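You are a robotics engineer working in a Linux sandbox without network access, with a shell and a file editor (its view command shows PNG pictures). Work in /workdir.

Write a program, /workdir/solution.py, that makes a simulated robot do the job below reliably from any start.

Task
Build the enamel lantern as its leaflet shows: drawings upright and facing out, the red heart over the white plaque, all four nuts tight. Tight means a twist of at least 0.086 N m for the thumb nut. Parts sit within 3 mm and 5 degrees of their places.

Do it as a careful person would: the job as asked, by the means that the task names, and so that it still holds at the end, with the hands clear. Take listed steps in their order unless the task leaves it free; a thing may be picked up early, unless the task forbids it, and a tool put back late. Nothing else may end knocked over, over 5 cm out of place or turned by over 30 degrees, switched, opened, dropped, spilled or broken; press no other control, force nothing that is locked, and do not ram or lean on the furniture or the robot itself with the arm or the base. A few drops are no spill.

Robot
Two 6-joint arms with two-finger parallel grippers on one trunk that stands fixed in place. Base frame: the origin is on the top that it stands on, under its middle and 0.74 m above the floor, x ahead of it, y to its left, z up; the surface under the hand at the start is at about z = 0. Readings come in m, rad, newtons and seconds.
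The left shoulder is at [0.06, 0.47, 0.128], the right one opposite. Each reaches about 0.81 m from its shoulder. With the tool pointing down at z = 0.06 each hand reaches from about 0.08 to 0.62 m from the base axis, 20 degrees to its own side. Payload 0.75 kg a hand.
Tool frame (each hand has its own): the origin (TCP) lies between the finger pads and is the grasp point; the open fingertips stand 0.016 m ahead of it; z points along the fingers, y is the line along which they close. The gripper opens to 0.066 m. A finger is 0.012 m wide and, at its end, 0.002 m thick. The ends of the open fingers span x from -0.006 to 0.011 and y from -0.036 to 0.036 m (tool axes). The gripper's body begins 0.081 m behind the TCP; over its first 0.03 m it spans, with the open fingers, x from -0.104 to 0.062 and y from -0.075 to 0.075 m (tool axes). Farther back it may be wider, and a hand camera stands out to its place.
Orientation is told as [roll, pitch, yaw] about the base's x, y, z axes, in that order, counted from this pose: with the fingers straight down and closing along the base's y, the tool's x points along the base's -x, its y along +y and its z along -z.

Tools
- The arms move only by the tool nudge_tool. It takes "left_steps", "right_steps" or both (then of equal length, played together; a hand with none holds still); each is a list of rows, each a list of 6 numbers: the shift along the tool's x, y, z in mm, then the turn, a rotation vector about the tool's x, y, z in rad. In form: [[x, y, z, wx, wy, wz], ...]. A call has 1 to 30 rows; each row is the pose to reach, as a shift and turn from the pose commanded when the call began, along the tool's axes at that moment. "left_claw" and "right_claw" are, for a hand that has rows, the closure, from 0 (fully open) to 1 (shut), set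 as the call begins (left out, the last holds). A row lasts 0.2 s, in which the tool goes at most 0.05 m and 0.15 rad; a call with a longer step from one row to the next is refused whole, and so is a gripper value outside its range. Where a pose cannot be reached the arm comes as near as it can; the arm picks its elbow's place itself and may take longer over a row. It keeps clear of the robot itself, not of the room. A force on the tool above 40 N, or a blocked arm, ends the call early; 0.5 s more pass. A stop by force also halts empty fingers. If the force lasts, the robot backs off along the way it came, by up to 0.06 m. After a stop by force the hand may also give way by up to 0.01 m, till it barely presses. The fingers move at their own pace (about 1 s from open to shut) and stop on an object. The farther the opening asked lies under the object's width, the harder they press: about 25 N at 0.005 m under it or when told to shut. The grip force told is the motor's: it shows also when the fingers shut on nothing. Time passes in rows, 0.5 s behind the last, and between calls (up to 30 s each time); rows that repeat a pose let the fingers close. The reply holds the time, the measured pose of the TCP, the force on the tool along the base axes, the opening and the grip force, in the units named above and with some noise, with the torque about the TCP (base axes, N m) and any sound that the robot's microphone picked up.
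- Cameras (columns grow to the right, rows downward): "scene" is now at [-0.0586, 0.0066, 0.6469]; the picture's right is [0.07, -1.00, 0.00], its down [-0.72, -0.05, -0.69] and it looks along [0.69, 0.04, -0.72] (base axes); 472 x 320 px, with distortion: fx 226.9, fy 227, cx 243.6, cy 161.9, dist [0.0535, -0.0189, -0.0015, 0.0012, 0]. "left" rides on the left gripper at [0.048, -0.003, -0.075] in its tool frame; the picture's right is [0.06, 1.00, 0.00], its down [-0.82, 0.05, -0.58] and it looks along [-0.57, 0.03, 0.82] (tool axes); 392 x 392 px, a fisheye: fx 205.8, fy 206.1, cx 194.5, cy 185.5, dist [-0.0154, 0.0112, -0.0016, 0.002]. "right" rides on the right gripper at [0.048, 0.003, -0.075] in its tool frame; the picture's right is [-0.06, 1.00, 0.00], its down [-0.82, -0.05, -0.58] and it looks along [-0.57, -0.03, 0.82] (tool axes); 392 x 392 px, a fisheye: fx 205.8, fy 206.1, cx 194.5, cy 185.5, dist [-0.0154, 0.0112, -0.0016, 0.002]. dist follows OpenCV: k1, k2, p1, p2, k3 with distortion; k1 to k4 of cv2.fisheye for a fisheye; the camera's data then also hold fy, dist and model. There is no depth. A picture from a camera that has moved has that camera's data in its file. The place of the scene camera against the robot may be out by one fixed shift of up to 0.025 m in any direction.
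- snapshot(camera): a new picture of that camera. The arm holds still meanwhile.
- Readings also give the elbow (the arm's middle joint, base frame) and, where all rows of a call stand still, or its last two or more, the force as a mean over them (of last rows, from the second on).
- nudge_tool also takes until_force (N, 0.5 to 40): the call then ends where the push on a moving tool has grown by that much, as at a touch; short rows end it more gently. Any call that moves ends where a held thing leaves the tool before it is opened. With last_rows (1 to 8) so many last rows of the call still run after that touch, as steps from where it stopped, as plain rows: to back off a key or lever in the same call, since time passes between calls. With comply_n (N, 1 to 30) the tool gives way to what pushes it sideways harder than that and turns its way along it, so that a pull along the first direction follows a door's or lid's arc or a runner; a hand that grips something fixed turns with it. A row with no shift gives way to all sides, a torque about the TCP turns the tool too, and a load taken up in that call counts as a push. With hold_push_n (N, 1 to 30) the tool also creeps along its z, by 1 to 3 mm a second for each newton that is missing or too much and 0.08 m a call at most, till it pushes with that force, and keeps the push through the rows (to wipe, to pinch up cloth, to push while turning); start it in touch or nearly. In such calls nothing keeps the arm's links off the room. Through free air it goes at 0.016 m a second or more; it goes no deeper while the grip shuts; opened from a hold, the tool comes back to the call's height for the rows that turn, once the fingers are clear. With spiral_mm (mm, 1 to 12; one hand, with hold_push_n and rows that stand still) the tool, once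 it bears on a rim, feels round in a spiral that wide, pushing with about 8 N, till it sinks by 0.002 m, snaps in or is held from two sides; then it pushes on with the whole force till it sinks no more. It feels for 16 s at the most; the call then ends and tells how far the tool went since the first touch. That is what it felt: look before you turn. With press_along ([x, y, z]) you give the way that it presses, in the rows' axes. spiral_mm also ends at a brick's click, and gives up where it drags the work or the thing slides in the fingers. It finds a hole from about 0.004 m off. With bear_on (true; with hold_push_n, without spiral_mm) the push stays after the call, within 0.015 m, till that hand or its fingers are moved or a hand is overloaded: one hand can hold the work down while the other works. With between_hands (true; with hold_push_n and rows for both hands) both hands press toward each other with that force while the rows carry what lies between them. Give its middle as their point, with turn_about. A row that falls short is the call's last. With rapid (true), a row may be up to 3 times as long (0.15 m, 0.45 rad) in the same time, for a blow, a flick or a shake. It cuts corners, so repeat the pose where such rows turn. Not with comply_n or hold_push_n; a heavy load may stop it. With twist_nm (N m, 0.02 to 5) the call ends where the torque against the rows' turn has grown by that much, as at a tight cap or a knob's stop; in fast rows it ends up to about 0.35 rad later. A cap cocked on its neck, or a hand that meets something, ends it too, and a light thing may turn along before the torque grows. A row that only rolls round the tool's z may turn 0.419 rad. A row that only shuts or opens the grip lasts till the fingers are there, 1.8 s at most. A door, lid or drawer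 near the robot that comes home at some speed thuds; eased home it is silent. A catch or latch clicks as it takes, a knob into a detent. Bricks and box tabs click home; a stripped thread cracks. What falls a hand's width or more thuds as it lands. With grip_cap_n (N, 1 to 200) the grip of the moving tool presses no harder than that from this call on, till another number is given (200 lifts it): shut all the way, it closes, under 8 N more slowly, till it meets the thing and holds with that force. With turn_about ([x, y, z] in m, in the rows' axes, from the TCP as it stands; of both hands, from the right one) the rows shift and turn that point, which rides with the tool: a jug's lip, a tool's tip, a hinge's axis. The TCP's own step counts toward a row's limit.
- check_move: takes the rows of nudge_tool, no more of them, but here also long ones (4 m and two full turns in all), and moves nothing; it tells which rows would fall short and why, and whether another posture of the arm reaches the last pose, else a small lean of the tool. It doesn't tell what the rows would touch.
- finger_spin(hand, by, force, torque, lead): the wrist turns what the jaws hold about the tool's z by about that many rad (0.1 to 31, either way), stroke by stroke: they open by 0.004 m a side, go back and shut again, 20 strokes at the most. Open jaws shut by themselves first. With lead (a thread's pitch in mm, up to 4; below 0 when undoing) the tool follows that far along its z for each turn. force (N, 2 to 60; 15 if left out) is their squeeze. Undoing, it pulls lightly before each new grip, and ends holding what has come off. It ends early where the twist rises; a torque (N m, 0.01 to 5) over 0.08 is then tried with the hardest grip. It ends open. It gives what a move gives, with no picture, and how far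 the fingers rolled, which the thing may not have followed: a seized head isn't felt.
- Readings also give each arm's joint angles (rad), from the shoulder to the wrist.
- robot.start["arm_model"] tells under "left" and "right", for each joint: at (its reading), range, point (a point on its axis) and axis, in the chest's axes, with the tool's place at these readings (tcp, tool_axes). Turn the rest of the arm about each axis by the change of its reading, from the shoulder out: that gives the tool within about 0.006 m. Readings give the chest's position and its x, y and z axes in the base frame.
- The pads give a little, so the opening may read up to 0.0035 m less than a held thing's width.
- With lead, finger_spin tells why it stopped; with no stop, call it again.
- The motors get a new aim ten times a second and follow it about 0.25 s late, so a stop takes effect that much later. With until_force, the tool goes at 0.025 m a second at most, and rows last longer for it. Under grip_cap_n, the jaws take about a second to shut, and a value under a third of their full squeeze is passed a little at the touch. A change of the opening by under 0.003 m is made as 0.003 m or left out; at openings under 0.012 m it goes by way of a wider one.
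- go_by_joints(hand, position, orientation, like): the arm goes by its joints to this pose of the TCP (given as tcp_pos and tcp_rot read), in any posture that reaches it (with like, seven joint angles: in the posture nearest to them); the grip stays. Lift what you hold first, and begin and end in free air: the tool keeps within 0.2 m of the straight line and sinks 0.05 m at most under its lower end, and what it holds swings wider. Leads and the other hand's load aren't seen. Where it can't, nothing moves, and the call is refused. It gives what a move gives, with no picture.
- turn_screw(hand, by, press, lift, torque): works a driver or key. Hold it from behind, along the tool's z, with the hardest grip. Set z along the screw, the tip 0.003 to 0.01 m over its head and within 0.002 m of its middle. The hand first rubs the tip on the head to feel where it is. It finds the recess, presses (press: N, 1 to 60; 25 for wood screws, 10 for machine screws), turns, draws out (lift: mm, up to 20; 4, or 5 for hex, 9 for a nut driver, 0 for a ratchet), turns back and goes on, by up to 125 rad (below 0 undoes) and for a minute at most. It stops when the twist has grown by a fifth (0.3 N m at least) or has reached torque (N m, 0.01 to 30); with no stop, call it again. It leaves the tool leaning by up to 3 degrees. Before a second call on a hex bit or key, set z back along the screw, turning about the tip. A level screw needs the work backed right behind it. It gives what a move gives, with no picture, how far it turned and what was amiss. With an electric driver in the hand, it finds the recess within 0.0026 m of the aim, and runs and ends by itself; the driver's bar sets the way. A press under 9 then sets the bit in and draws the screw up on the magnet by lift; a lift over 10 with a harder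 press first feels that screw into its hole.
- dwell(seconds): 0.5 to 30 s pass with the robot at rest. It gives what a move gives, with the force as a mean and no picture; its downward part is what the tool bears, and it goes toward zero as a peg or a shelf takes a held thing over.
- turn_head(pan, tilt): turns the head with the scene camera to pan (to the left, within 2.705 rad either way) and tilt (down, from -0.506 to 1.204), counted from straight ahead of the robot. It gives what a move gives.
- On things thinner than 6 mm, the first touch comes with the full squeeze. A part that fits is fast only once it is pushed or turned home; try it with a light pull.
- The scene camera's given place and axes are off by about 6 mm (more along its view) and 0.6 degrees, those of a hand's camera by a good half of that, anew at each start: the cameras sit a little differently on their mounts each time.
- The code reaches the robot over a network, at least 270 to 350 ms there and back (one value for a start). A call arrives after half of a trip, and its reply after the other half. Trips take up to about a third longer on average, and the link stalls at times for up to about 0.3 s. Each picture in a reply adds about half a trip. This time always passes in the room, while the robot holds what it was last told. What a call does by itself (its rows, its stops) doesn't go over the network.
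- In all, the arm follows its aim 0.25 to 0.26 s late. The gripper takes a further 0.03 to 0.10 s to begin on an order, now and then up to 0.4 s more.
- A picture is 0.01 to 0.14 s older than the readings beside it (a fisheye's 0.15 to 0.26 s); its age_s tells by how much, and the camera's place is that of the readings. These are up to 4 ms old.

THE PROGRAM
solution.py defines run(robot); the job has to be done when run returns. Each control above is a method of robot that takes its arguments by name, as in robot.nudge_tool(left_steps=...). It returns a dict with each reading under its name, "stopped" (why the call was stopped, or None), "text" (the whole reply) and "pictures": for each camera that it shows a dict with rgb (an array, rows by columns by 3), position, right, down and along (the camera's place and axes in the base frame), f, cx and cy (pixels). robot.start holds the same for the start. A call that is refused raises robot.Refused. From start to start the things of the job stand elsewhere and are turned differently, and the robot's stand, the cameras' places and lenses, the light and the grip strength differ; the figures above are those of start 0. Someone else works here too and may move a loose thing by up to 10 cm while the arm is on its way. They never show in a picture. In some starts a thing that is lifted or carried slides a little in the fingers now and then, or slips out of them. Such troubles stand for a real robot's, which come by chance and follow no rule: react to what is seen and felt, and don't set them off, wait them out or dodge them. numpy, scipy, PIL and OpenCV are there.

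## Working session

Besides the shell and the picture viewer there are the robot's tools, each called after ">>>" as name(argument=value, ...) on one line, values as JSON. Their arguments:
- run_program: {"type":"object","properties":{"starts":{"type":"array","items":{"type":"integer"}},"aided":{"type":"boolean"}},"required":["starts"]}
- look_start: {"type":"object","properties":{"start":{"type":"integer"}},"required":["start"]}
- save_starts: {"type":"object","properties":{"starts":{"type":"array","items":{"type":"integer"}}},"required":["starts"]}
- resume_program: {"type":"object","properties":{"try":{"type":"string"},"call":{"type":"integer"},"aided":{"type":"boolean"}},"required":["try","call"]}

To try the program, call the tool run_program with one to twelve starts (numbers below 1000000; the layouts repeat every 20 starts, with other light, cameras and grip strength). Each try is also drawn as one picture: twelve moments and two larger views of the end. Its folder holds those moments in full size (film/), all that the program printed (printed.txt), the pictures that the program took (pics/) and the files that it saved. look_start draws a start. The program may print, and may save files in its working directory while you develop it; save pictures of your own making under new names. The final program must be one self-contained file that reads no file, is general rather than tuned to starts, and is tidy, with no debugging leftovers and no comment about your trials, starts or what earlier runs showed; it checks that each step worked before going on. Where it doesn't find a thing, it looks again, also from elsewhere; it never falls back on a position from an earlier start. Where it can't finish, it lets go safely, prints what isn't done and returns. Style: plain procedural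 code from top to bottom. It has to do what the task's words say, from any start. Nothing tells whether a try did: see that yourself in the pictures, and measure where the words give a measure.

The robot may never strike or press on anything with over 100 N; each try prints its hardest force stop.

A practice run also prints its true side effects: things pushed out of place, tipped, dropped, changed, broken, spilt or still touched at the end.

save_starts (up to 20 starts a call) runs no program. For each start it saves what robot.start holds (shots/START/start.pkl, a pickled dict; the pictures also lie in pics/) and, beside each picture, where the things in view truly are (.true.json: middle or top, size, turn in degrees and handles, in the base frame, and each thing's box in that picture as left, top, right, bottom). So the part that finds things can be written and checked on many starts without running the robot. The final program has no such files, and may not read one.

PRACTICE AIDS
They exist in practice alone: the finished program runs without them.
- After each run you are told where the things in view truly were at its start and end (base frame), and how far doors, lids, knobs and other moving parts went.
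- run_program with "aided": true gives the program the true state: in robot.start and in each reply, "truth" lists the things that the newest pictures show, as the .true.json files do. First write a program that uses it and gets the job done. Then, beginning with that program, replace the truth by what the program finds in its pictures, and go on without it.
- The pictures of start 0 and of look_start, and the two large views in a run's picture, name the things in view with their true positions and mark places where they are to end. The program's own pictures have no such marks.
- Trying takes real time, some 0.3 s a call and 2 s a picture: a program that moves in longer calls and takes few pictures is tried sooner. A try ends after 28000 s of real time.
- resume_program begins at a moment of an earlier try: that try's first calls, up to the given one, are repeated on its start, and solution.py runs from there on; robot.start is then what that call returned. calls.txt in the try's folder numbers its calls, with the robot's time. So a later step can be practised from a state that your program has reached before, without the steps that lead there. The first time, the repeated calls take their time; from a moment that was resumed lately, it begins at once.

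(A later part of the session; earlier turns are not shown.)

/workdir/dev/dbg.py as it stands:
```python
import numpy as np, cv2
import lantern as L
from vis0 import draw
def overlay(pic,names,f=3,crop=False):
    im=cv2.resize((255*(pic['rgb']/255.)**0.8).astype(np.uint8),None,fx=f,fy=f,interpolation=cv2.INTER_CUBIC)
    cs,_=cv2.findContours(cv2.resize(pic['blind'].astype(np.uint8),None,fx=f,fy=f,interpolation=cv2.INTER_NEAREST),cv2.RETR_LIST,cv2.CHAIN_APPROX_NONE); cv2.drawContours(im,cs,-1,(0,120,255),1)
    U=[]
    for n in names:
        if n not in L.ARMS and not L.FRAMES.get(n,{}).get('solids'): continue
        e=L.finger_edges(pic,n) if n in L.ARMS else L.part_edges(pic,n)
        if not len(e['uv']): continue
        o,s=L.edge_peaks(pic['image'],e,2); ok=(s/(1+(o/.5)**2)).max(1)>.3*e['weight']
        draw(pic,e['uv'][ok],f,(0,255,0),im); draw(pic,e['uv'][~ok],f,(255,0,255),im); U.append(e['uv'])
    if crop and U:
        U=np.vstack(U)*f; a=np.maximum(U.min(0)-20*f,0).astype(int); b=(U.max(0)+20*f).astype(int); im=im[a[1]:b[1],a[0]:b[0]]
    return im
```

```bash
cd /workdir && cat dev/src/f_survey.py; cat dev/src/d_seeing.py
```

```text
# ---------------------------------------------------------------- finding the kit

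def known(name):
    return bool(FRAMES.get(name, {}).get("solids"))


def fitted(name):
    return FRAMES.get(name, {}).get("parent") == "base"


def loose_parts():
    return [name for name in PARTS[1:] if not FRAMES.get(name, {}).get("parent")]


def look_round(wanted):
    """Finds all loose parts anew from the head. What is wanted and not seen from there, the hands look for."""
    for hand in HANDS:
        park(hand)
    pic = picture("scene")
    for name in loose_parts():
        FRAMES.get(name, {}).update(solids=[])
    if not known("base") or see_lantern(pic, SHOVED) < CLEAR and not any(map(fitted, POSTS)):
        find(pic, "base")
    for name in loose_parts():
        find(pic, name)
    for x, y in ((0.2, 0.12), (0.35, 0.15), (0.3, 0.33), (0.15, 0.25)):
        for hand in HANDS:
            if all(known(name) for name in wanted):
                return
            travel(hand, tool_pose(x, y * ARMS[hand]["side"], 0.2, -0.8 * ARMS[hand]["side"], -0.2))
            pic = picture(hand)
            for name in wanted:
                known(name) or find(pic, name)
            park(hand)


def look_for(wanted):
    for _ in range(3):
        look_round(wanted)
        if all(map(known, wanted)):
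            return
    raise RuntimeError("nowhere to be seen: " + ", ".join(kind(name) for name in wanted if not known(name)))


def survey():
    """Finds the parts, then takes the measure of both arms on the base and its neighbours."""
    for hand in HANDS:
        measure(prepare(hand, STATE["robot"].start["pictures"][hand]), hand)
    for hand in HANDS:
        park(hand)
        for opening in (0.02, OPEN):
            set_opening(hand, opening)
            measure(picture(hand), hand)
    look_for(["base", "frame", *ENAMELS, *POSTS])
    for hand in HANDS:
        x, y, _ = where("base")[:3, 3]
        side = ARMS[hand]["side"]
        for dx, dy, z, yaw, lean in ((0, 0.06, 0.2, -0.9, 0.2), (0.02, 0.14, 0.16, 0.0, 0.0), (0, 0.06, 0.15, -1.57, 0.4)):
            travel(hand, tool_pose(x + dx, y + side * dy, z, side * yaw, lean))
            pic = picture(hand)
            for name in ("base", "frame", *POSTS):
                measure(pic, name, least=0.55)
        park(hand)
    turn, STATE["board"] = heading(where("base")), where("base")
    for rack, parts in (("stand", POSTS), ("rack", ENAMELS), ("cradle", ["frame"])):
        attach(rack, None, upright(*np.mean([where(name)[:3, 3] for name in parts], 0), turn), np.zeros(6))
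# ---------------------------------------------------------------- seeing

MURKY, DIM, FAINT, CLEAR = 0.2, 0.3, 0.34, 0.45


def finger_points(hand, points, side):
    return (np.array(points) * MM + [0, ARMS[hand]["opening"] / 2, 0]) * [1, side, 1]


def blind_spots(pic, hand):
    """The pixels of a hand's picture that show fingers or lie outside the lens."""
    height, width = pic["rgb"].shape[:2]
    v, u = np.mgrid[:height, :width]
    mask = ((np.hypot(u - pic["cx"], v - pic["cy"]) > pic["f"]) | (v > 0.86 * height)).astype(np.uint8)
    for owner, side, piece in product(HANDS, (1, -1), FINGER_PIECES):
        P = carry(inverse(where(hand + " lens")) @ where(owner), finger_points(owner, piece, side))
        if owner == hand or P[:, 2].min() > 0:
            P = P + np.linspace(0, 0.5, 5)[:, None, None, None] * (P[:, None] - P)
            cv2.fillConvexPoly(mask, cv2.convexHull(project(pic, P.reshape(-1, 3)).round().astype(np.int32)), 1)
    return cv2.dilate(mask, np.ones((5, 5))) > 0


def prepare(camera, pic):
    """Readies a picture for measuring; its lens frame takes up the small errors that belong to it alone."""
    if camera == "scene":
        attach("scene lens", "scene mount", from_axes(pic["position"], [pic["right"], pic["down"], pic["along"]]),
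               [0.1] * 3 + [0.5] * 3)
        blind = np.zeros(pic["rgb"].shape[:2], bool)
    else:
        attach(camera + " lens", camera + " mount", np.eye(4), [0.05] * 3 + [0.6] * 3)
        blind = blind_spots(pic, camera)
    return dict(pic, lens=camera + " lens", blind=blind, image=cv2.GaussianBlur(pic["rgb"].astype(np.float32), (0, 0), 0.6))


def picture(camera):
    return prepare(camera, STATE["robot"].snapshot(camera=camera)["pictures"][camera])


def in_picture(pic, M, edges):
    """Edge points of a frame at pose M: their pixels, their normals there and how they move with the frame."""
    lens = where(pic["lens"])
    R, P = lens[:3, :3], carry(M, edges[:, :3])
    local = carry(inverse(lens), P)
    uv = project(pic, local)
    slope = np.stack([(project(pic, local + 1e-6 * R[k]) - uv) / 1e-6 for k in range(3)], 2)
    tangent = np.einsum("nij,nj->ni", slope, edges[:, 3:] @ M[:3, :3].T)
    normal = unit(tangent)[:, ::-1] * [-1, 1]
    slope = np.einsum("ni,nij->nj", normal, slope)
    return dict(uv=uv, normal=normal, slope=np.c_[slope, np.cross(P - M[:3, 3], slope)], depth=norm(local),
                weight=np.minimum(1.5 * norm(tangent) * norm(local) / pic["f"], 1) * (local[:, 2] > 0))


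def only(edges, keep):
    return {key: value[keep] for key, value in edges.items()}


def finger_edges(pic, hand):
    lines = [line(*finger_points(hand, ends, side)[::side], 2 * MM) for side in (1, -1) for ends in FINGER_EDGES]
    edges = in_picture(pic, where(hand), np.vstack(lines))
    return dict(edges, step=np.full((len(edges["uv"]), 3), -0.577))


def part_edges(pic, name):
    """The visible edge points of a part, with the step in colour that each should show."""
    poses, lens = all_poses(), where(pic["lens"])
    eye = lens[:3, 3]
    edges = outline(FRAMES[name]["solids"], carry(inverse(poses[name]), eye))
    edges = in_picture(pic, poses[name], edges)
    size = np.array(pic["blind"].shape[::-1])
    u, v = np.clip(edges["uv"].round(), 0, size - 1).astype(int).T
    edges = only(edges, (edges["uv"] > 4).all(1) & (edges["uv"] < size - 5).all(1) & (edges["weight"] > 0.2) & ~pic["blind"][v, u])
    if not len(edges["uv"]):
        return dict(edges, step=np.zeros((0, 3)))
    across = np.vstack([edges["uv"] + k * edges["normal"] for k in (-1.1, -0.1, 0.1, 1.1)])
    depth, owner, colour = cast(poses, eye, rays(pic, across) @ lens[:3, :3].T)
    tones = np.log(colour + 20).reshape(4, -1, 3)
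    step, blurred = tones[2] - tones[1], tones[3] - tones[0]
    in_sight = (depth.reshape(4, -1)[1:3].max(0) > 0.995 * edges["depth"]) & (owner.reshape(4, -1)[1:3] == name).any(0)
    return only(dict(edges, step=unit(blurred)), in_sight & (norm(blurred) > 0.3) & (norm(blurred - step) < 0.7 * norm(blurred)))


def edge_peaks(image, edges, reach):
    """For each expected edge point the best steps across it: offsets in pixels and strengths up to 1."""
    s = np.arange(-reach - 1, reach + 1.01, 0.5)
    normal = edges["normal"]
    grid = edges["uv"][:, None] + s[:, None] * normal[:, None]
    profile = 0
    for k in (-1, 0, 1):
        q = (grid + k * normal[:, None, ::-1] * [1, -1]).astype(np.float32)
        profile = profile + cv2.remap(image, q[..., 0], q[..., 1], cv2.INTER_CUBIC, borderMode=cv2.BORDER_REPLICATE) / 3
    shade = edges["step"].mean(1, keepdims=True)
    hue = edges["step"] - shade
    rise = profile[:, 2:] - profile[:, :-2]
    tint = norm(np.cross(profile[:, 2:], profile[:, :-2])) / (cv2.blur(norm(profile), (13, 1))[:, 1:-1] + 1)
    size = np.hypot(norm(rise), tint * (1 + 6 * norm(hue)[:, None]))
    a, b, c = size[:, :-2], size[:, 1:-1], size[:, 2:]
    offset = s[2:-2] + 0.25 * (a - c) / np.minimum(a - 2 * b + c, -1e-6)
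    change = rise[:, 1:-1] / (profile[:, 2:-2] + 25)
    strength = np.hypot(1.7 * np.maximum(change.mean(2) * np.sign(shade), 0),
                        2.5 * np.maximum(np.einsum("nkc,nc->nk", change, hue / (norm(hue)[:, None] + 0.03)), 0))
    strength = np.where((b >= a) & (b > c), strength, 0)
    best = np.argsort(-strength, 1)[:, :2 + reach // 8]
    offset, strength = np.take_along_axis(offset, best, 1), np.take_along_axis(strength, best, 1)
    return np.where(strength > 0, offset, 99), strength ** 2 / (strength ** 2 + 0.06 ** 2) * edges["weight"][:, None]


def best_match(J, offset, strength, start, tries):
    """The unknowns (standard normal beforehand) that lay most edge points on a step; also weights and fits."""
    count, size = J.shape
    X = np.vstack([start, RANDOM.normal(size=(tries, size)) * RANDOM.uniform(0.3, 1.6, (tries, 1))])
    wide = ((3, 40), (2.5, 30), (2, 20), (1.5, 15), (1.1, 10), (0.8, 8)) if tries else ()
    rows = np.arange(count)
    offset, strength = offset.astype(np.float32), strength.astype(np.float32)
    for width, keep in wide + ((0.8, 5), (0.6, 3), (0.5, 1), (0.5, 1), (0.5, 1)):
        fits = strength / (1 + ((offset - (X @ J.T).astype(np.float32)[..., None]) / width) ** 2)
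        top = fits.max(2)
        i = np.argsort(0.5 * (X * X).sum(1) - top.sum(1))[:keep]
        pick = fits[i].argmax(2)
        weight = top[i] ** 2 / np.maximum(strength[rows, pick], 1e-6) / width ** 2 / 4
        X = np.linalg.solve((J.T * weight[:, None]) @ J + np.eye(size), ((weight * offset[rows, pick]) @ J)[..., None])[..., 0]
    return X[0], weight[0], top[i[0]]


def shape_doubt(pic, name):
    """The covariance of a part's seeming pose that comes of the errors in its outline."""
    size = max([solid["half"].max() for solid in FRAMES[name]["solids"]], default=np.inf)
    depth = difference(where(name), where(pic["lens"])) * [1, 1, 1, 0, 0, 0] * 0.2 * MM / size
    return np.outer(depth, depth) + np.diag((np.array([0.08] * 3 + [0.7] * 3) * MM) ** 2)


def measure(pic, *names, least=CLEAR):
    """Lays parts (or a hand's fingers) on the picture. Returns the share of their edges that fit, and learns from it if that is enough."""
    H = np.vstack([relative(name, pic["lens"]) for name in names])
    shared = STATE["cov"] @ H.T
    root = np.linalg.cholesky(H @ shared + block_diag(*[shape_doubt(pic, name) for name in names]))
    gain = np.linalg.solve(root, shared.T).T
    before, x, due, score = STATE["mean"].copy(), np.zeros(len(H)), 0.0, 0.0
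    for most, tries in ((36, 500), (5, 30), (2, 0)):
        parts = [finger_edges(pic, name) if name in ARMS else part_edges(pic, name) for name in names]
        edges = {key: np.concatenate([part[key] for part in parts]) for key in parts[0]}
        if len(edges["uv"]) < 10:
            STATE["mean"] = before
            return 0.0
        J = block_diag(*[part["slope"] for part in parts]) @ root
        reach = int(np.clip(3.5 * np.percentile(norm(J), 90) + 2, 2, most))
        offset, strength = edge_peaks(pic["image"], edges, reach)
        x, weight, top = best_match(J, offset + (J @ x)[:, None], strength, x, min(tries, 4 * reach * reach))
        STATE["mean"] = before + gain @ x
        due = max(0.85 * due, edges["weight"].sum())
        score = top.sum() / due
    if score < least:
        STATE["mean"] = before
    else:
        STATE["cov"] -= gain @ (np.eye(len(H)) - np.linalg.inv(J.T * weight @ J + np.eye(len(H)))) @ gain.T
    return score


def patches(pic, name):
    """Places where the picture, laid flat, shows a patch like the part's, the clearest first."""
    z, height, radius, contrast = LOOKS[kind(name)]
    x, y = np.mgrid[0.0:0.58:0.0025, -0.5:0.55:0.0025]
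    points = np.dstack([x, y, (z + height) * MM + 0 * x])
    uv = project(pic, carry(inverse(where(pic["lens"])), points)).astype(np.float32)
    c = np.log(pic["image"] + 12)
    layers = np.dstack([c[..., 1], c[..., 0] - c[..., 1], c[..., 1] - c[..., 2], np.ones_like(c[..., 0])])
    flat = cv2.remap(layers * ~pic["blind"][..., None], uv[..., 0], uv[..., 1], cv2.INTER_LINEAR)
    length = 22 * (name in ENAMELS)
    n = int((1.5 * radius + 6 + length) / 2.5)
    dx, dy = 2.5 * np.abs(np.mgrid[-n:n + 1, -n:n + 1])
    d = np.hypot(dx, np.maximum(dy - length, 0))
    inner, outer = [cv2.filter2D(flat, -1, zone / zone.sum()) for zone in (d < radius, (d > 1.15 * radius + 3) & (d <= 1.5 * radius + 6))]
    seen = (inner / (inner[..., 3:] + 1e-6) - outer / (outer[..., 3:] + 1e-6))[..., :3] / [0.1, 0.035, 0.04]
    wanted = np.array(contrast) / [0.1, 0.035, 0.04]
    amount = seen @ wanted / (wanted @ wanted)
    fit = np.minimum(amount, 0.8 + 0.2 * amount) - 0.8 * norm(seen - amount[..., None] * wanted) / norm(wanted)
    fit = np.where((inner[..., 3] > 0.7) & (outer[..., 3] > 0.5), fit, 0)
    peaks = (fit >= cv2.dilate(fit, np.ones((n, n)))) & (fit > 0.25)
    order = np.argsort(-fit[peaks])[:30]
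    return points[peaks][order] - [0, 0, height * MM], fit[peaks][order]


def askew(name):
    """Whether this is the frame after a fall, when it may lie tilted or beside its cradle."""
    return name == "frame" and FRAMES.get(name, {}).get("fallen", False)


def suppose(pic, name, M):
    """Sets a part down at about this pose, as seen from the picture's lens."""
    spread = [3, 0, 0, 0] if kind(name) in ROUND else [5, 100, 100, 200] if askew(name) else [0.5, 0, 50 * (name in ENAMELS), 80]
    attach(name, None, M, [100, 100] + spread)
    FRAMES[name]["solids"] = RACKED.get(name, SHAPES[kind(name)])
    observe(relative(name, pic["lens"])[:2], np.zeros(2), [4 + LOOKS[kind(name)][1] / 4] * 2)


def find(pic, name):
    """Seeks a part anywhere in the picture, apart from where other parts are known to be. Tells whether it was found."""
    FRAMES.get(name, {}).update(solids=[])
    others = {other: M for other, M in all_poses().items() if other in PARTS and FRAMES[other]["parent"] != name}
    eye = where(pic["lens"])[:3, 3]
    least = 0.65 if name in NUTS else 0.38
    best, most = None, 0.0
    for spot, clearness in zip(*patches(pic, name)):
        middle = spot + [0, 0, LOOKS[kind(name)][1] * MM]
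        nearby = unit(middle + np.r_[np.zeros((1, 3)), 0.005 * np.eye(3)[:2], -0.005 * np.eye(3)[:2]] - eye)
        if (cast(others, eye, nearby)[1] != "table").sum() > 2 or clearness < most:
            continue
        suppose(pic, name, pose(spot))
        before = remember()
        score = measure(pic, name, least=0)
        if score > least and score ** 2 * clearness > most and all(norm(M[:2, 3] - where(name)[:2, 3]) > 0.016 for M in others.values()):
            best, most = upright(*where(name)[:2, 3], spot[2], heading(where(name))), score ** 2 * clearness
        recall(before)
        FRAMES[name]["solids"] = []
    if best is not None:
        suppose(pic, name, best)
        measure(pic, name, least=least)
    return best is not None


def follow_up(pic, names, loose, little, much, least=CLEAR):
    """Measures parts whose frame (loose) has shifted by a little since the last look, or perhaps by much or by more."""
    fade(loose, 1, little)
    before = remember()
    best, after = measure(pic, *names, least=min(least, FAINT)), remember()
    for times in (1, 3):
        if times == 1 or best < 0.62:
            recall(before)
            fade(loose, 1, np.array(much) * times)
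            score = measure(pic, *names, least=least)
            if score > max(best + 0.04, least):
                best, after = score, remember()
    recall(after)
    return best
```

```bash
cd /workdir && cat > /tmp/mont.py <<'E'
import sys, cv2, numpy as np
d=sys.argv[1]; out=sys.argv[2]; names=sys.argv[3:]
ims=[]
for n in names:
    im=cv2.imread(f"{d}/pics/{n}.png")
    im=cv2.resize(im,(int(im.shape[1]*392/im.shape[0]),392)) if im.shape[0]!=392 else im
    im=im[:,:392] if im.shape[1]==392 else im[:,90:482]
    im=im.copy()
    cv2.putText(im,n,(5,20),0,0.6,(255,255,255),2)
    ims.append(im)
while len(ims)%4: ims.append(np.zeros_like(ims[0]))
cv2.imwrite(out,np.vstack([np.hstack(ims[i:i+4]) for i in range(0,len(ims),4)]))
E
python /tmp/mont.py runs/040_start124 /tmp/m1.png 609_left 611_left 615_left 618_left 624_left 630_right 632_right 645_scene 647_left 649_left 653_left 656_left
python /tmp/mont.py runs/040_start124 /tmp/m2.png 662_left 669_scene 672_left 674_left 678_left 681_left 687_left 693_right 701_scene 710_right 717_right 723_scene
```

```text
(no output)
```

View /tmp/m1.png

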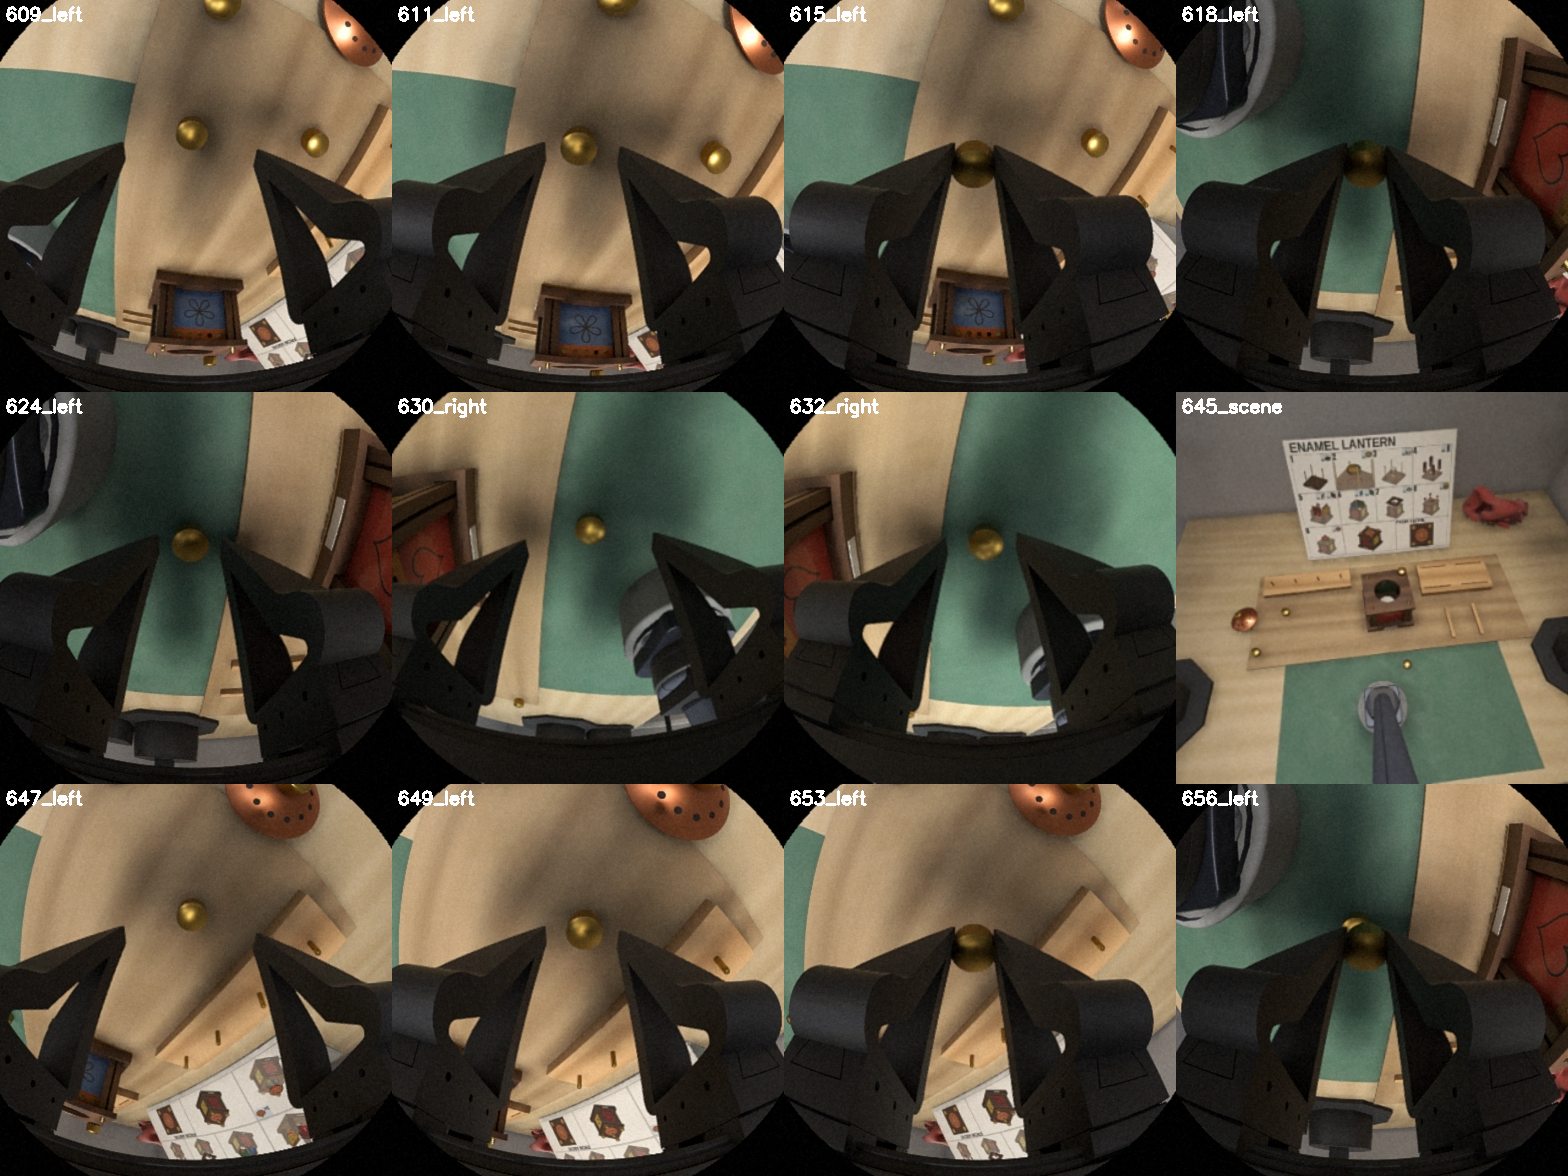

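View /tmp/m2.png

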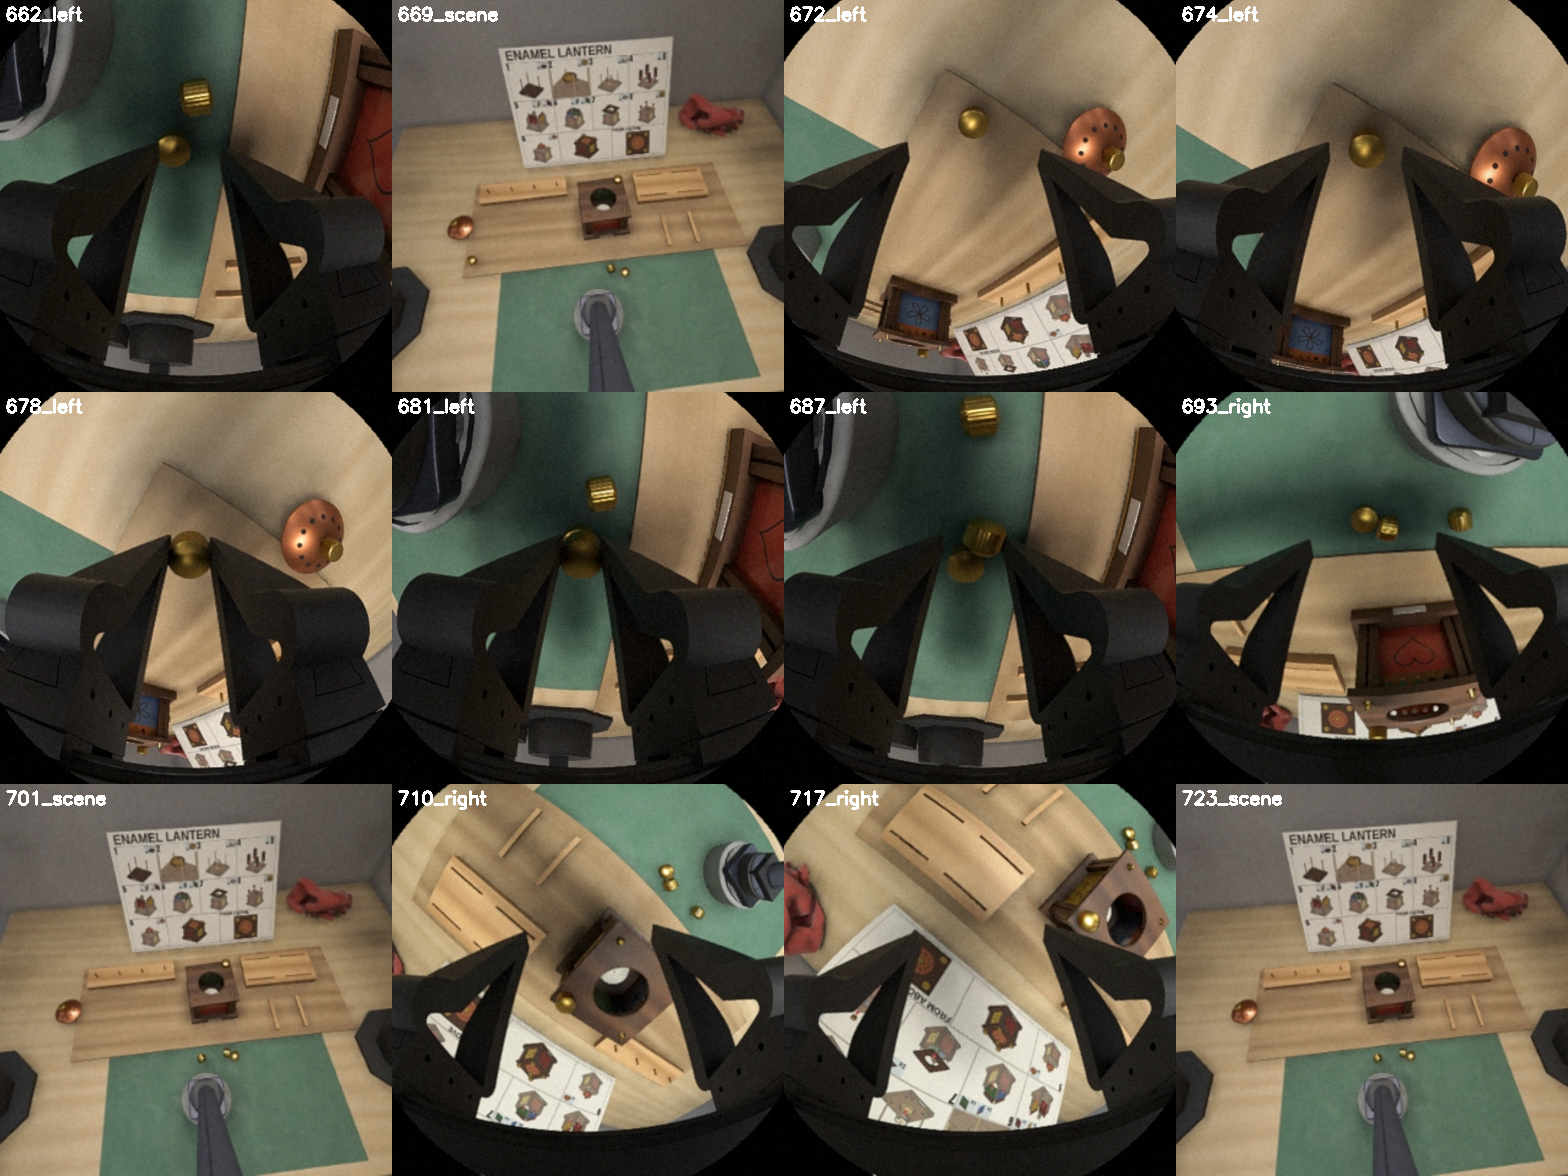

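```bash
cd /workdir && for s in 115 130; do echo == $s; cat runs/040_start$s/printed.txt; ls runs/040_start$s/pics | grep png | tr '\n' ' ' | grep -o '\([0-9]*_[a-z]*.png \)\{0,8\}[0-9]*_scene.png' ; done; cat runs/040_start124/pics/645_scene.json; cat runs/040_start124/pics/632_right.json; ls dev; ls runs | tail -30
```

```text
== 115
the cup is not where it was
the cup would not enter its seat
the nut is no longer in the right hand
The lantern is built.
000_left.png 000_right.png 000_scene.png 003_left.png 006_left.png 010_right.png 013_right.png 014_scene.png
018_left.png 021_left.png 025_left.png 032_right.png 035_right.png 039_right.png 045_left.png 047_left.png 055_scene.png
129_left.png 131_left.png 134_left.png 137_left.png 139_left.png 142_left.png 144_left.png 150_left.png 153_scene.png
582_right.png 584_left.png 585_right.png 587_left.png 588_right.png 595_right.png 598_right.png 600_right.png 611_scene.png
== 130
the nut is no longer in the right hand
The lantern is built.
000_left.png 000_right.png 000_scene.png 004_left.png 006_left.png 010_right.png 013_right.png 014_scene.png
560_right.png 562_left.png 563_right.png 565_left.png 566_right.png 572_right.png 575_right.png 577_right.png 588_scene.png
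{"position": [-0.076, -0.0099, 0.6271], "right": [-0.1171, -0.9931, 0.0], "down": [-0.8462, 0.0997, -0.5235], "along": [0.5199, -0.0613, -0.852], "f": 215.0, "cx": 243.6, "cy": 161.9, "fy": 215.1, "dist": [0.0535, -0.0189, -0.0015, 0.0012, 0], "model": "radial", "age_s": 0.118}{"position": [0.0971, -0.1108, 0.1144], "right": [-0.9865, -0.1638, -0.0087], "down": [-0.1374, 0.7959, 0.5897], "along": [-0.0898, 0.5829, -0.8075], "f": 205.8, "cx": 194.5, "cy": 185.5, "fy": 206.1, "dist": [-0.0154, 0.0112, -0.0016, 0.002], "model": "fisheye", "age_s": 0.193}__pycache__
arm1.py
arm2.py
arm3.py
build.sh
col1.py
core.py
dbg.py
ed.py
final.sh
fing1.py
fing2.py
fing3.py
fit2.py
fitshape.py
fric1.py
fric2.py
fric3.py
fric4.py
fric5.py
fric6.py
fric7.py
fric8.py
geo1.py
geo2.py
geo3.py
geo4.py
kin.py
lantern.py
lantern_033.py
lg.sh
lib0.py
mont.py
nut1.py
nutdips.py
ov.py
ovc.py
ovp.py
plot.py
rep4.py
seg.sh
slips.py
sol_full.py
sol_steps.py
solution_040.py
src
src_031
src_033
src_035
src_038
src_040
stat.py
t_all.py
t_blk.py
t_blk2.py
t_c.py
t_cup.py
t_f2.py
t_find.py
t_fr.py
t_lant.py
t_lv.py
t_m.py
t_pl.py
t_plan.py
t_re.py
t_sag.py
t_seq.py
t_slack.py
t_tilt.py
t_tone.py
t_tr.py
t_view.py
t_vp.py
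t_w.py
t_w2.py
t_x.py
vis0.py
wrap.py
035_start36
035_start7
035_start8
036_start19
037_start4
038_start21
038_start22
038_start23
038_start25
038_start26
038_start28
038_start29
038_start31
038_start32
038_start34
038_start38
038_start40
039_start26
040_start105
040_start109
040_start112
040_start113
040_start115
040_start116
040_start117
040_start119
040_start124
040_start127
040_start130
040_start142
```

```bash
cd /workdir && cat dev/src/c_filter.py dev/src/a_geometry.py; cat dev/final.sh dev/build.sh; cat dev/sol_steps.py; cat dev/sol_full.py
```

```text
# ---------------------------------------------------------------- the filter

def reserve(spread):
    n = len(STATE["mean"])
    STATE["mean"] = np.r_[STATE["mean"], np.zeros(len(spread))]
    STATE["cov"] = block_diag(STATE["cov"], np.diag((np.array(spread) * MM) ** 2))
    return slice(n, n + len(spread))


def fade(name, kept, spread):
    """Keeps a share of what is known of a frame's error and adds fresh doubt along its own axes."""
    slot = FRAMES[name]["slot"]
    STATE["mean"][slot] *= kept
    STATE["cov"][slot] *= kept
    STATE["cov"][:, slot] *= kept
    STATE["cov"][slot, slot] += np.diag((np.array(spread) * MM) ** 2)


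def attach(name, parent, local, spread):
    if name not in FRAMES:
        FRAMES[name] = dict(slot=reserve(np.zeros(6)), solids=SHAPES.get(kind(name), []))
    FRAMES[name].update(parent=parent, local=local)
    fade(name, 0, spread)


def kind(name):
    return name.split()[0]


def forward(hand, q):
    """The tool's pose at these joint angles and the joints' twists."""
    arm = ARMS[hand]
    R, t, axes, points = np.eye(3), np.zeros(3), [], []
    for axis, point, angle in zip(arm["axes"], arm["points"], q - arm["at"]):
        axes.append(R @ axis)
        points.append(R @ point + t)
        R = R @ rot(axis * angle)
        t = points[-1] - R @ point
    return pose(t, R) @ arm["tool"], np.vstack([np.cross(points, axes).T, np.transpose(axes)])


def true_forward(hand, q):
    """Like forward, with the arm's errors (joint offsets, sag, place and tilt of its foot); also their twists."""
    errors = STATE["mean"][ARMS[hand]["slot"]]
    M, J = forward(hand, q)
    bend = np.c_[np.eye(6), np.diag(at_point(J, M[:3, 3])[2])[:, 1:3]]
    M, J = forward(hand, q + bend @ errors[:8])
    return pose(errors[8:11], rot([*errors[11:], 0])) @ M, np.c_[J @ bend, np.eye(6)[:, :5]]


def solve(model, hand, goal, q):
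    """Joint angles near q that bring the tool to the goal, or None."""
    for _ in range(25):
        M, J = model(hand, q)
        J, miss = at_point(J[:, :6], M[:3, 3]), difference(goal, M)
        if np.abs(miss).max() < 2e-5:
            return q
        step = np.linalg.solve(J.T @ J + 1e-6 * np.eye(6), J.T @ miss)
        q = q + step / max(1, np.abs(step).max() / 0.4)
    return None


def locate(name):
    """A frame's pose, and its twist by each of the filter's unknowns."""
    frame = FRAMES[name]
    M, J = locate(frame["parent"]) if frame["parent"] else (np.eye(4), np.zeros((6, len(STATE["mean"]))))
    if name in ARMS:
        M, J[:, ARMS[name]["slot"]] = true_forward(name, ARMS[name]["q"])
    error = STATE["mean"][frame["slot"]]
    M = M @ frame["local"] @ pose(error[:3], rot(error[3:]))
    J[:, frame["slot"]] = at_point(np.kron(np.eye(2), M[:3, :3]), -M[:3, 3])
    return M, J


def where(name):
    return locate(name)[0]


def all_poses():
    return {name: where(name) for name in FRAMES if FRAMES[name]["solids"]}


def relative(name, other):
    """How the filter's unknowns move one frame against another, as twists about the first one's origin."""
    M, twists = locate(name)
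    return at_point(twists - locate(other)[1] if other else twists, M[:3, 3])


def observe(H, miss, spread):
    shared = STATE["cov"] @ H.T
    gain = shared @ np.linalg.inv(H @ shared + np.diag((np.array(spread) * MM) ** 2))
    STATE["mean"] += gain @ miss
    STATE["cov"] -= gain @ shared.T


def remember():
    return STATE["mean"].copy(), STATE["cov"].copy()


def recall(memory):
    STATE["mean"], STATE["cov"] = memory[0].copy(), memory[1].copy()
"""Builds the enamel lantern as its leaflet shows.

Poses are 4 x 4 matrices in the base frame, in metres; shapes and spreads are written in mm and mrad.
One Kalman filter holds the errors of both arms, of the cameras' mounts and of every part's pose. It is fed by
laying the parts' known outlines on the edges in the pictures.
"""
from itertools import product

import cv2
import numpy as np
from scipy.linalg import block_diag
from scipy.spatial import cKDTree
from scipy.spatial.transform import Rotation

MM = 0.001
HANDS = ("left", "right")
OTHER = dict(left="right", right="left")
RANDOM = np.random.default_rng(0)
STATE = {}
FRAMES = {}
ARMS = {}
SEATS = {}


# ---------------------------------------------------------------- poses and cameras

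def rot(w):
    return cv2.Rodrigues(np.asarray(w, float))[0]


def pose(p=(0, 0, 0), R=None):
    M = np.eye(4)
    M[:3, 3] = p
    if R is not None:
        M[:3, :3] = R
    return M


def upright(x, y, z, yaw=0.0):
    return pose((x, y, z), rot((0, 0, yaw)))


def heading(M):
    return np.arctan2(M[1, 0], M[0, 0])


def wrapped(angle):
    return (angle + np.pi) % (2 * np.pi) - np.pi


def ease(t):
    t = np.clip(t, 0, 1)
    return t * t * (3 - 2 * t)


def inverse(M):
    return pose(-M[:3, :3].T @ M[:3, 3], M[:3, :3].T)


def carry(M, points):
    return np.asarray(points) @ M[:3, :3].T + M[:3, 3]


def shifted(M, twist):
    return pose(M[:3, 3] + twist[:3], rot(twist[3:]) @ M[:3, :3])


def raised(M, height):
    return pose((0, 0, height)) @ M


def difference(A, B):
    return np.r_[A[:3, 3] - B[:3, 3], Rotation.from_matrix(A[:3, :3] @ B[:3, :3].T).as_rotvec()]


def at_point(twists, p):
    """Twists about the origin (one a column), told as twists about the point p."""
    return np.vstack([twists[:3] + np.cross(twists[3:].T, p).T, twists[3:]])


def norm(v):
    return np.linalg.norm(v, axis=-1)


def unit(v):
    return v / (norm(v)[..., None] + 1e-12)


def from_axes(position, axes):
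    u, _, v = np.linalg.svd(np.array(axes).T)
    return pose(position, u @ v)


def project(pic, P):
    x, y, z = P[..., 0], P[..., 1], P[..., 2]
    k = pic["dist"]
    if pic["model"] == "fisheye":
        r = np.hypot(x, y) + 1e-12
        t = np.arctan2(r, z)
        q = np.minimum(t, 1.5) ** 2
        s = t * (1 + q * (k[0] + q * (k[1] + q * (k[2] + q * k[3])))) / r
        a, b = x * s, y * s
    else:
        x, y = x / np.maximum(z, 1e-3), y / np.maximum(z, 1e-3)
        q = np.minimum(x * x + y * y, 2.5)
        s = 1 + q * (k[0] + q * (k[1] + q * k[4]))
        a = x * s + 2 * k[2] * x * y + k[3] * (q + 2 * x * x)
        b = y * s + k[2] * (q + 2 * y * y) + 2 * k[3] * x * y
    return np.stack([pic["f"] * a + pic["cx"], pic["fy"] * b + pic["cy"]], -1)


def rays(pic, uv):
    a = (np.asarray(uv, float).reshape(-1, 2) - [pic["cx"], pic["cy"]]) / [pic["f"], pic["fy"]]
    k = pic["dist"]
    if pic["model"] != "fisheye":
        a = cv2.undistortPoints(a[:, None], np.eye(3), np.array(k))[:, 0]
        return unit(np.c_[a, np.ones(len(a))])
    t = d = norm(a)
    for _ in range(4):
        q = t * t
        t = d / (1 + q * (k[0] + q * (k[1] + q * (k[2] + q * k[3]))))
    return np.c_[unit(a) * np.sin(t)[:, None], np.cos(t)]


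# ---------------------------------------------------------------- solids

def line(a, b, step):
    """Points along a line, each with the line's direction."""
    a, b = np.array(a, float), np.array(b, float)
    n = max(1, int(norm(b - a) / step + 0.37))
    return np.c_[a + np.outer((np.arange(n) + 0.5) / n, b - a), np.tile(unit(b - a), (n, 1))]


def ring(x, y, z, r, step):
    a = np.linspace(0, 2 * np.pi, max(8, int(2 * np.pi * r / step)), endpoint=False)
    return np.c_[x + r * np.cos(a), y + r * np.sin(a), z + 0 * a, -np.sin(a), np.cos(a), 0 * a]


def block(x, y, half_x, half_y, z0, z1, colour, cuts=(), step=3.0):
    lo, hi = np.array([x - half_x, y - half_y, z0]) * MM, np.array([x + half_x, y + half_y, z1]) * MM
    corners = [np.where([i & 1, i & 2, i & 4], hi, lo) for i in range(8)]
    edges = [line(corners[i], corners[i | b], step * MM) for i in range(8) for b in (1, 2, 4) if not i & b]
    return dict(middle=(lo + hi) / 2, half=(hi - lo) / 2, round=None, colour=colour, cuts=cuts, edges=np.vstack(edges))


def drum(x, y, r, z0, z1, colour, cuts=(), step=2.0, cap=False):
    """An upright cylinder, or with cap the part of a ball that stands on the same circle and is as high."""
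    rings = [ring(x * MM, y * MM, z * MM, r * MM, step * MM) for z in ([z0] if cap else [z0, z1])]
    radius = (r * r / (z1 - z0) + z1 - z0) / 2 if cap else r
    return dict(block(x, y, r, r, z0, z1, colour, cuts), step=step * MM, edges=np.vstack(rings),
                round=(np.array([x, y, z1 - radius if cap else z0]) * MM, radius * MM, np.array([1, 1, 1.0 * cap])))


def span(solid, o, D, grow=0.0):
    """Where rays from o enter and leave a solid, and its normals there."""
    D = np.where(np.abs(D) < 1e-9, 1e-9, D)
    centre, half = (solid["middle"] - o) / D, (solid["half"] + grow) / np.abs(D)
    t0, t1 = (centre - half).max(1), (centre + half).min(1)
    n0, n1 = -np.sign(D) * (centre - half == t0[:, None]), np.sign(D) * (centre + half == t1[:, None])
    if solid["round"]:
        centre, r, w = solid["round"]
        q = o - centre
        a, b = (D * D) @ w + 1e-12, D @ (q * w)
        disc = b * b - a * (q * q @ w - r * r)
        root = np.sqrt(np.maximum(disc, 0))
        s0, s1 = np.where(disc > 0, (-b - root) / a, 9.0), np.where(disc > 0, (-b + root) / a, -9.0)
        n0 = np.where((s0 > t0)[:, None], unit((q + s0[:, None] * D) * w), n0)
        n1 = np.where((s1 < t1)[:, None], unit((q + s1[:, None] * D) * w), n1)
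        t0, t1 = np.maximum(t0, s0), np.minimum(t1, s1)
    return t0, t1, n0, n1


def distance(solid, points):
    """About how far the points lie outside a solid."""
    d = np.abs(points - solid["middle"]) - solid["half"]
    if solid["round"]:
        centre, r, w = solid["round"]
        d[:, 0], d[:, 1] = -1, np.sqrt((points - centre) ** 2 @ w) - r
    return norm(np.maximum(d, 0)) + np.minimum(d.max(1), 0)


def cast(poses, eye, D):
    """Depth, name of the part and expected colour along rays from the eye."""
    depth = np.where(D[:, 2] < -0.01, -eye[2] / np.minimum(D[:, 2], -0.01), 5.0)
    owner = np.full(len(D), "table", object)
    colour = np.tile(TABLE[1], (len(D), 1))
    for name, M in poses.items():
        o, local = carry(inverse(M), eye), D @ M[:3, :3]
        for solid in FRAMES[name]["solids"]:
            middle = solid["middle"] - o
            i = np.flatnonzero(middle @ middle - (local @ middle) ** 2 < solid["half"] @ solid["half"])
            if not len(i):
                continue
            t, end, normal, _ = span(solid, o, local[i])
            keep = (t < end) & (t > 0) & (t < depth[i])
            i, t, end, normal = i[keep], t[keep], end[keep], normal[keep]
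            paint = np.tile(solid["colour"], (len(i), 1, 1))
            for cut in solid["cuts"] if len(i) else ():
                a, b, _, wall = span(cut, o, local[i], 2e-5)
                inside = (a <= t) & (t < b)
                t = np.where(inside, b, t)
                normal[inside], paint[inside] = -wall[inside], cut["colour"]
            keep = (t < end) & (t < depth[i])
            i, up = i[keep], np.clip(normal[keep] @ M[2, :3], 0, 1)[:, None]
            depth[i], owner[i], colour[i] = t[keep], name, paint[keep, 0] * (1 - up) + paint[keep, 1] * up
    return depth, owner, colour


def outline(solids, o):
    """Points and directions of the edges of solids as seen from o."""
    edges = []
    for solid in solids:
        edges += [solid["edges"]] + [cut["edges"] for cut in solid["cuts"]]
        if not solid["round"]:
            continue
        centre, r, w = solid["round"]
        v = (o - centre) * w
        d = max(norm(v), 1.01 * r)
        if w[2]:
            limb = ring(0, 0, r * r / d, r * np.sqrt(1 - (r / d) ** 2), solid["step"])
            R = rot(unit(np.cross([0, 0, 1], v)) * np.arccos(v[2] / d))
            limb = np.c_[limb[:, :3] @ R.T + centre, limb[:, 3:] @ R.T]
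            edges.append(limb[limb[:, 2] > solid["middle"][2] - solid["half"][2]])
        else:
            for a in np.arctan2(v[1], v[0]) + np.array([1, -1]) * np.arccos(r / d):
                foot = centre + r * np.array([np.cos(a), np.sin(a), 0])
                edges.append(line(foot, foot + solid["half"] * [0, 0, 2], solid["step"]))
    return np.vstack(edges)
#!/bin/bash
# writes the self-contained program
cd /workdir/dev; bash build.sh; grep -vE '^\s*log\(' lantern.py > /workdir/solution.py; python -m pyflakes /workdir/solution.py 2>/dev/null; python -c "import ast;ast.parse(open('/workdir/solution.py').read())"; grep -n 'log(' /workdir/solution.py | grep -v np.log; wc -l /workdir/solution.py
#!/bin/bash
cd /workdir/dev; first=1; : > lantern.py
for f in src/*.py; do [ $first = 1 ] || printf '\n\n' >> lantern.py; first=0; cat $f >> lantern.py; done
import sys; sys.path.insert(0,'/workdir/dev')
from wrap import *
from lantern import *
RESUME='033_start5/ck_nut13.pkl'
N=2
def run(robot):
    r=begin(robot,RESUME); t0=time.process_time()
    try:
        for f in FRAMES.values():
            if f['parent']=='base': f['done']=True
        done=sum(f['parent']=='base' for f in FRAMES.values())
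        for i,(names,seat) in list(enumerate(steps()))[done:done+N]:
            checkpoint('%s%d'%(kind(names[0]),i)); L.persist(L.fit,names,seat)
        checkpoint('end'); log('cpu',time.process_time()-t0)
    except Exception: log(traceback.format_exc())
    flush()
import sys; sys.path.insert(0,'/workdir/dev')
from wrap import *
def run(robot):
    r=Proxy(robot); G['truth']=robot.start.get('truth'); t0=time.process_time(); w0=time.time()
    persist=L.persist; count=[0]
    def logged(step,*a):
        if a: checkpoint('%s%d'%(L.kind(a[0][0]),count[0])); count[0]+=1; log('wall %.0f'%(time.time()-w0))
        return persist(step,*a)
    L.persist=logged
    try: L.run(r)
    except Exception: log(traceback.format_exc()); print(traceback.format_exc())
    checkpoint('end'); log('cpu',time.process_time()-t0,'wall',time.time()-w0)
```

```bash
cd /workdir && python /tmp/mont.py runs/040_start115 /tmp/m3.png 595_right 598_right 600_right 611_scene; python /tmp/mont.py runs/040_start130 /tmp/m4.png 572_right 575_right 577_right 588_scene; python - <<'E'
import cv2,numpy as np
cv2.imwrite('/tmp/m5.png',np.vstack([cv2.imread('/tmp/m3.png'),cv2.imread('/tmp/m4.png')]))
import glob
fs=sorted(glob.glob('/workdir/runs/040_start*/pics/014_scene.png'))
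ims=[cv2.imread(f) for f in fs]
for f,im in zip(fs,ims): cv2.putText(im,f.split('/')[3],(5,20),0,0.6,(255,255,255),2)
while len(ims)%4: ims.append(ims[0]*0)
cv2.imwrite('/tmp/m6.png',np.vstack([np.hstack(ims[i:i+4]) for i in range(0,len(ims),4)]))
E
cat dev/t_find.py; cat dev/wrap.py; ls shots | tr '\n' ' '
```

```text
import sys; sys.path.insert(0,'/workdir/dev')
import pickle,json,time,types; from lantern import *; from dbg import *; from mont import mont
np.set_printoptions(precision=1,suppress=True,linewidth=200)
NM={'base':'lantern base','frame':'top frame','post':'grooved post','cup':'candle cup','light':'tea light','nut':'thumb nut','dome':'copper dome','red':'red heart panel','blue':'blue flower panel','green':'green leaf panel','yellow':'yellow star panel'}
ims=[]
for s in eval(sys.argv[1]):
    st=pickle.load(open(f'shots/{s}/start.pkl','rb')); T=json.load(open(f'shots/{s}/pics/000_scene.true.json'))['things']
    set_up(types.SimpleNamespace(start=st)); t0=time.time()
    sc=[measure(prepare(h,st['pictures'][h]),h) for h in HANDS]
    pic=prepare('scene',st['pictures']['scene']); out=[]
    names=PARTS
    for n in names:
        if not find(pic,n): out.append(n+' NOT FOUND'); continue
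    for n in names:
        if not FRAMES.get(n,{}).get('solids'): continue
        p=where(n)[:3,3]; d=[norm(p[:2]-t['centre'][:2])*1000 for t in T if t['name']==NM[kind(n)]]
        out.append('%s %.0f/%.2f'%(n[:2],min(d+[999]),measure(pic,n,2)))
    print(s,'%.1fs'%(time.time()-t0),np.round(sc,2)*100,' '.join(out)); ims.append(overlay(pic,names,3,True))
if len(sys.argv)>2: mont(ims[:8],"tmp/a.png",cols=2,f=1,flip=False)
"""dev wrapper: logging, overlays, checkpoints"""
import sys,os,pickle,time,copy,glob,traceback
sys.path.insert(0,'/workdir/dev')
import numpy as np, cv2
import lantern as L
import dbg
np.set_printoptions(precision=1,suppress=True,linewidth=220)
NM={'base':'lantern base','frame':'top frame','post':'grooved post','cup':'candle cup','light':'tea light','nut':'thumb nut','dome':'copper dome','red':'red heart panel','blue':'blue flower panel','green':'green leaf panel','yellow':'yellow star panel'}
G=dict(n=0,t=0,truth=None,pic=None,depth=0)
LOG=open('log.txt','w',buffering=1)
def log(*a): print('[%d %.0fs]'%(G['n'],G['t']),*[truth_err(['base']+x) if type(x)==list and x and type(x[0])==str else x for x in a],file=LOG)
L.log=log
class Proxy:
    def __init__(s,r): s._r=r; s.start=r.start; s.Refused=r.Refused
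    def __getattr__(s,k):
        f=getattr(s._r,k)
        def g(**kw):
            flush(); r=f(**kw); G['n']+=1; G['t']=r.get('time_s',G['t'])
            if 'truth' in r: G['truth']=r['truth']
            x=[(a,r[a]) for a in r if 'reach' in a or 'sound' in a or 'heard' in a or 'left the' in a]
            if r.get('stopped') or x: log('!!',k,r.get('stopped'),x)
            if k not in('nudge_tool','snapshot'): log(k,kw,'\n'+'\n'.join(l for l in r['text'].split('\n') if not any(w in l for w in('chest','elbow','joint angles','head pan'))))
            return r
        return g
def state(): return dict(S={k:v for k,v in L.STATE.items() if k!='robot'},F=L.FRAMES,A=L.ARMS,E=L.SEATS,n=G['n'])
def restore(d,robot=None):
    L.STATE.clear(); L.STATE.update(d['S'],robot=robot); L.FRAMES.clear(); L.FRAMES.update(d['F']); L.ARMS.clear(); L.ARMS.update(d['A']); G['n']=d['n']; L.SEATS.update(d.get('E',{}))
    for n,f in L.FRAMES.items():
        if f['solids']: f['solids']=L.RACKED[n] if n in L.RACKED and not f['parent'] else L.SHAPES[L.kind(n)]
def dump(obj,path):
    keep={n:f['solids'] for n,f in L.FRAMES.items()}
    for f in L.FRAMES.values(): f['solids']=[1] if f['solids'] else []
    pickle.dump(obj,open(path,'wb'))
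    for n,f in L.FRAMES.items(): f['solids']=keep[n]
def flush():
    if G['pic'] is None: return
    pic,cam,sc=G['pic']; G['pic']=None
    log('pic',cam,' '.join('%s=%.2f'%(n.replace(' ','') if '+' not in n else 'lantern',v) for n,v in sc.items()))
    os.makedirs('ov',exist_ok=True); dump(dict(state(),cam=cam,pic=dict({k:v for k,v in pic.items() if k not in('image','blind','rgb')},png=cv2.imencode('.png',pic['rgb'])[1]),names=sorted(set('+'.join(sc).split('+'))-{''})),'ov/%03d.pkl'%G['n'])
def truth_err(names):
    out=[]; B=L.where('base')
    for n in names:
        if not L.known(n) or not G['truth']: continue
        p=L.where(n)[:3,3]; c=[t for t in G['truth'] if t['name']==NM[L.kind(n)]]
        if c:
            t=min(c,key=lambda t:L.norm(p[:2]-t['centre'][:2])); out.append('%s%s'%(n.replace(' ',''),np.r_[p[:2]-t['centre'][:2],p[2]-t['foot_top_z'][0]]*1000)+(str((t['centre'],t['foot_top_z'],t['yaw'],t['tilt'])) if len(names)<3 else ''))
    return ' '.join(out)
_pic,_measure,_follow=L.picture,L.measure,L.follow
def picture(cam):
    p=_pic(cam); G['pic']=(p,cam,{}); return p
def measure(pic,*names,**k):
    s=_measure(pic,*names,**k)
    if G['pic'] and s>0: G['pic'][2]['+'.join(names)]=s
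    return s
_fu=L.follow_up
def follow_up(pic,names,*a):
    s=_fu(pic,names,*a)
    if G['pic'] and s>0: G['pic'][2]['+'.join(names)]=s
    return s
L.follow_up=follow_up
def follow(hand,path,**k):
    goal=L.forward(hand,path[-1])[0]; r=_follow(hand,path,**k); a=L.ARMS[hand]; who=sys._getframe(1).f_code.co_name
    log(who,hand[0],len(path),'at',L.where(hand)[:3,3]*1000,'miss',L.difference(L.forward(hand,a['q'])[0],goal)[:3]*1000,'dq',(a['q']-path[-1])*1000,'F',np.array(L.STATE['reading'][hand+'_wrist_force']),'op %.1f'%(a['opening']*1000))
    return r
_centre=L.centre_on
def centre(hand,name):
    _centre(hand,name); log('true',truth_err(['base',name]))
L.picture,L.measure,L.follow,L.centre_on=picture,measure,follow,centre
def checkpoint(tag):
    flush(); log('CHECKPOINT',tag); dump(dict(state(),tag=tag,t=G['t']),'ck_%s.pkl'%tag.replace(' ',''))
def begin(robot,resume=None):
    r=Proxy(robot); G['truth']=robot.start.get('truth')
    if resume and robot.start.get('time_s',1)>0.01: restore(pickle.load(open('/workdir/runs/'+resume,'rb')),r)
    else: L.set_up(r)
    return r
0 1 10 11 12 13 14 15 16 17 18 19 2 3 4 5 6 7 8 9 
```

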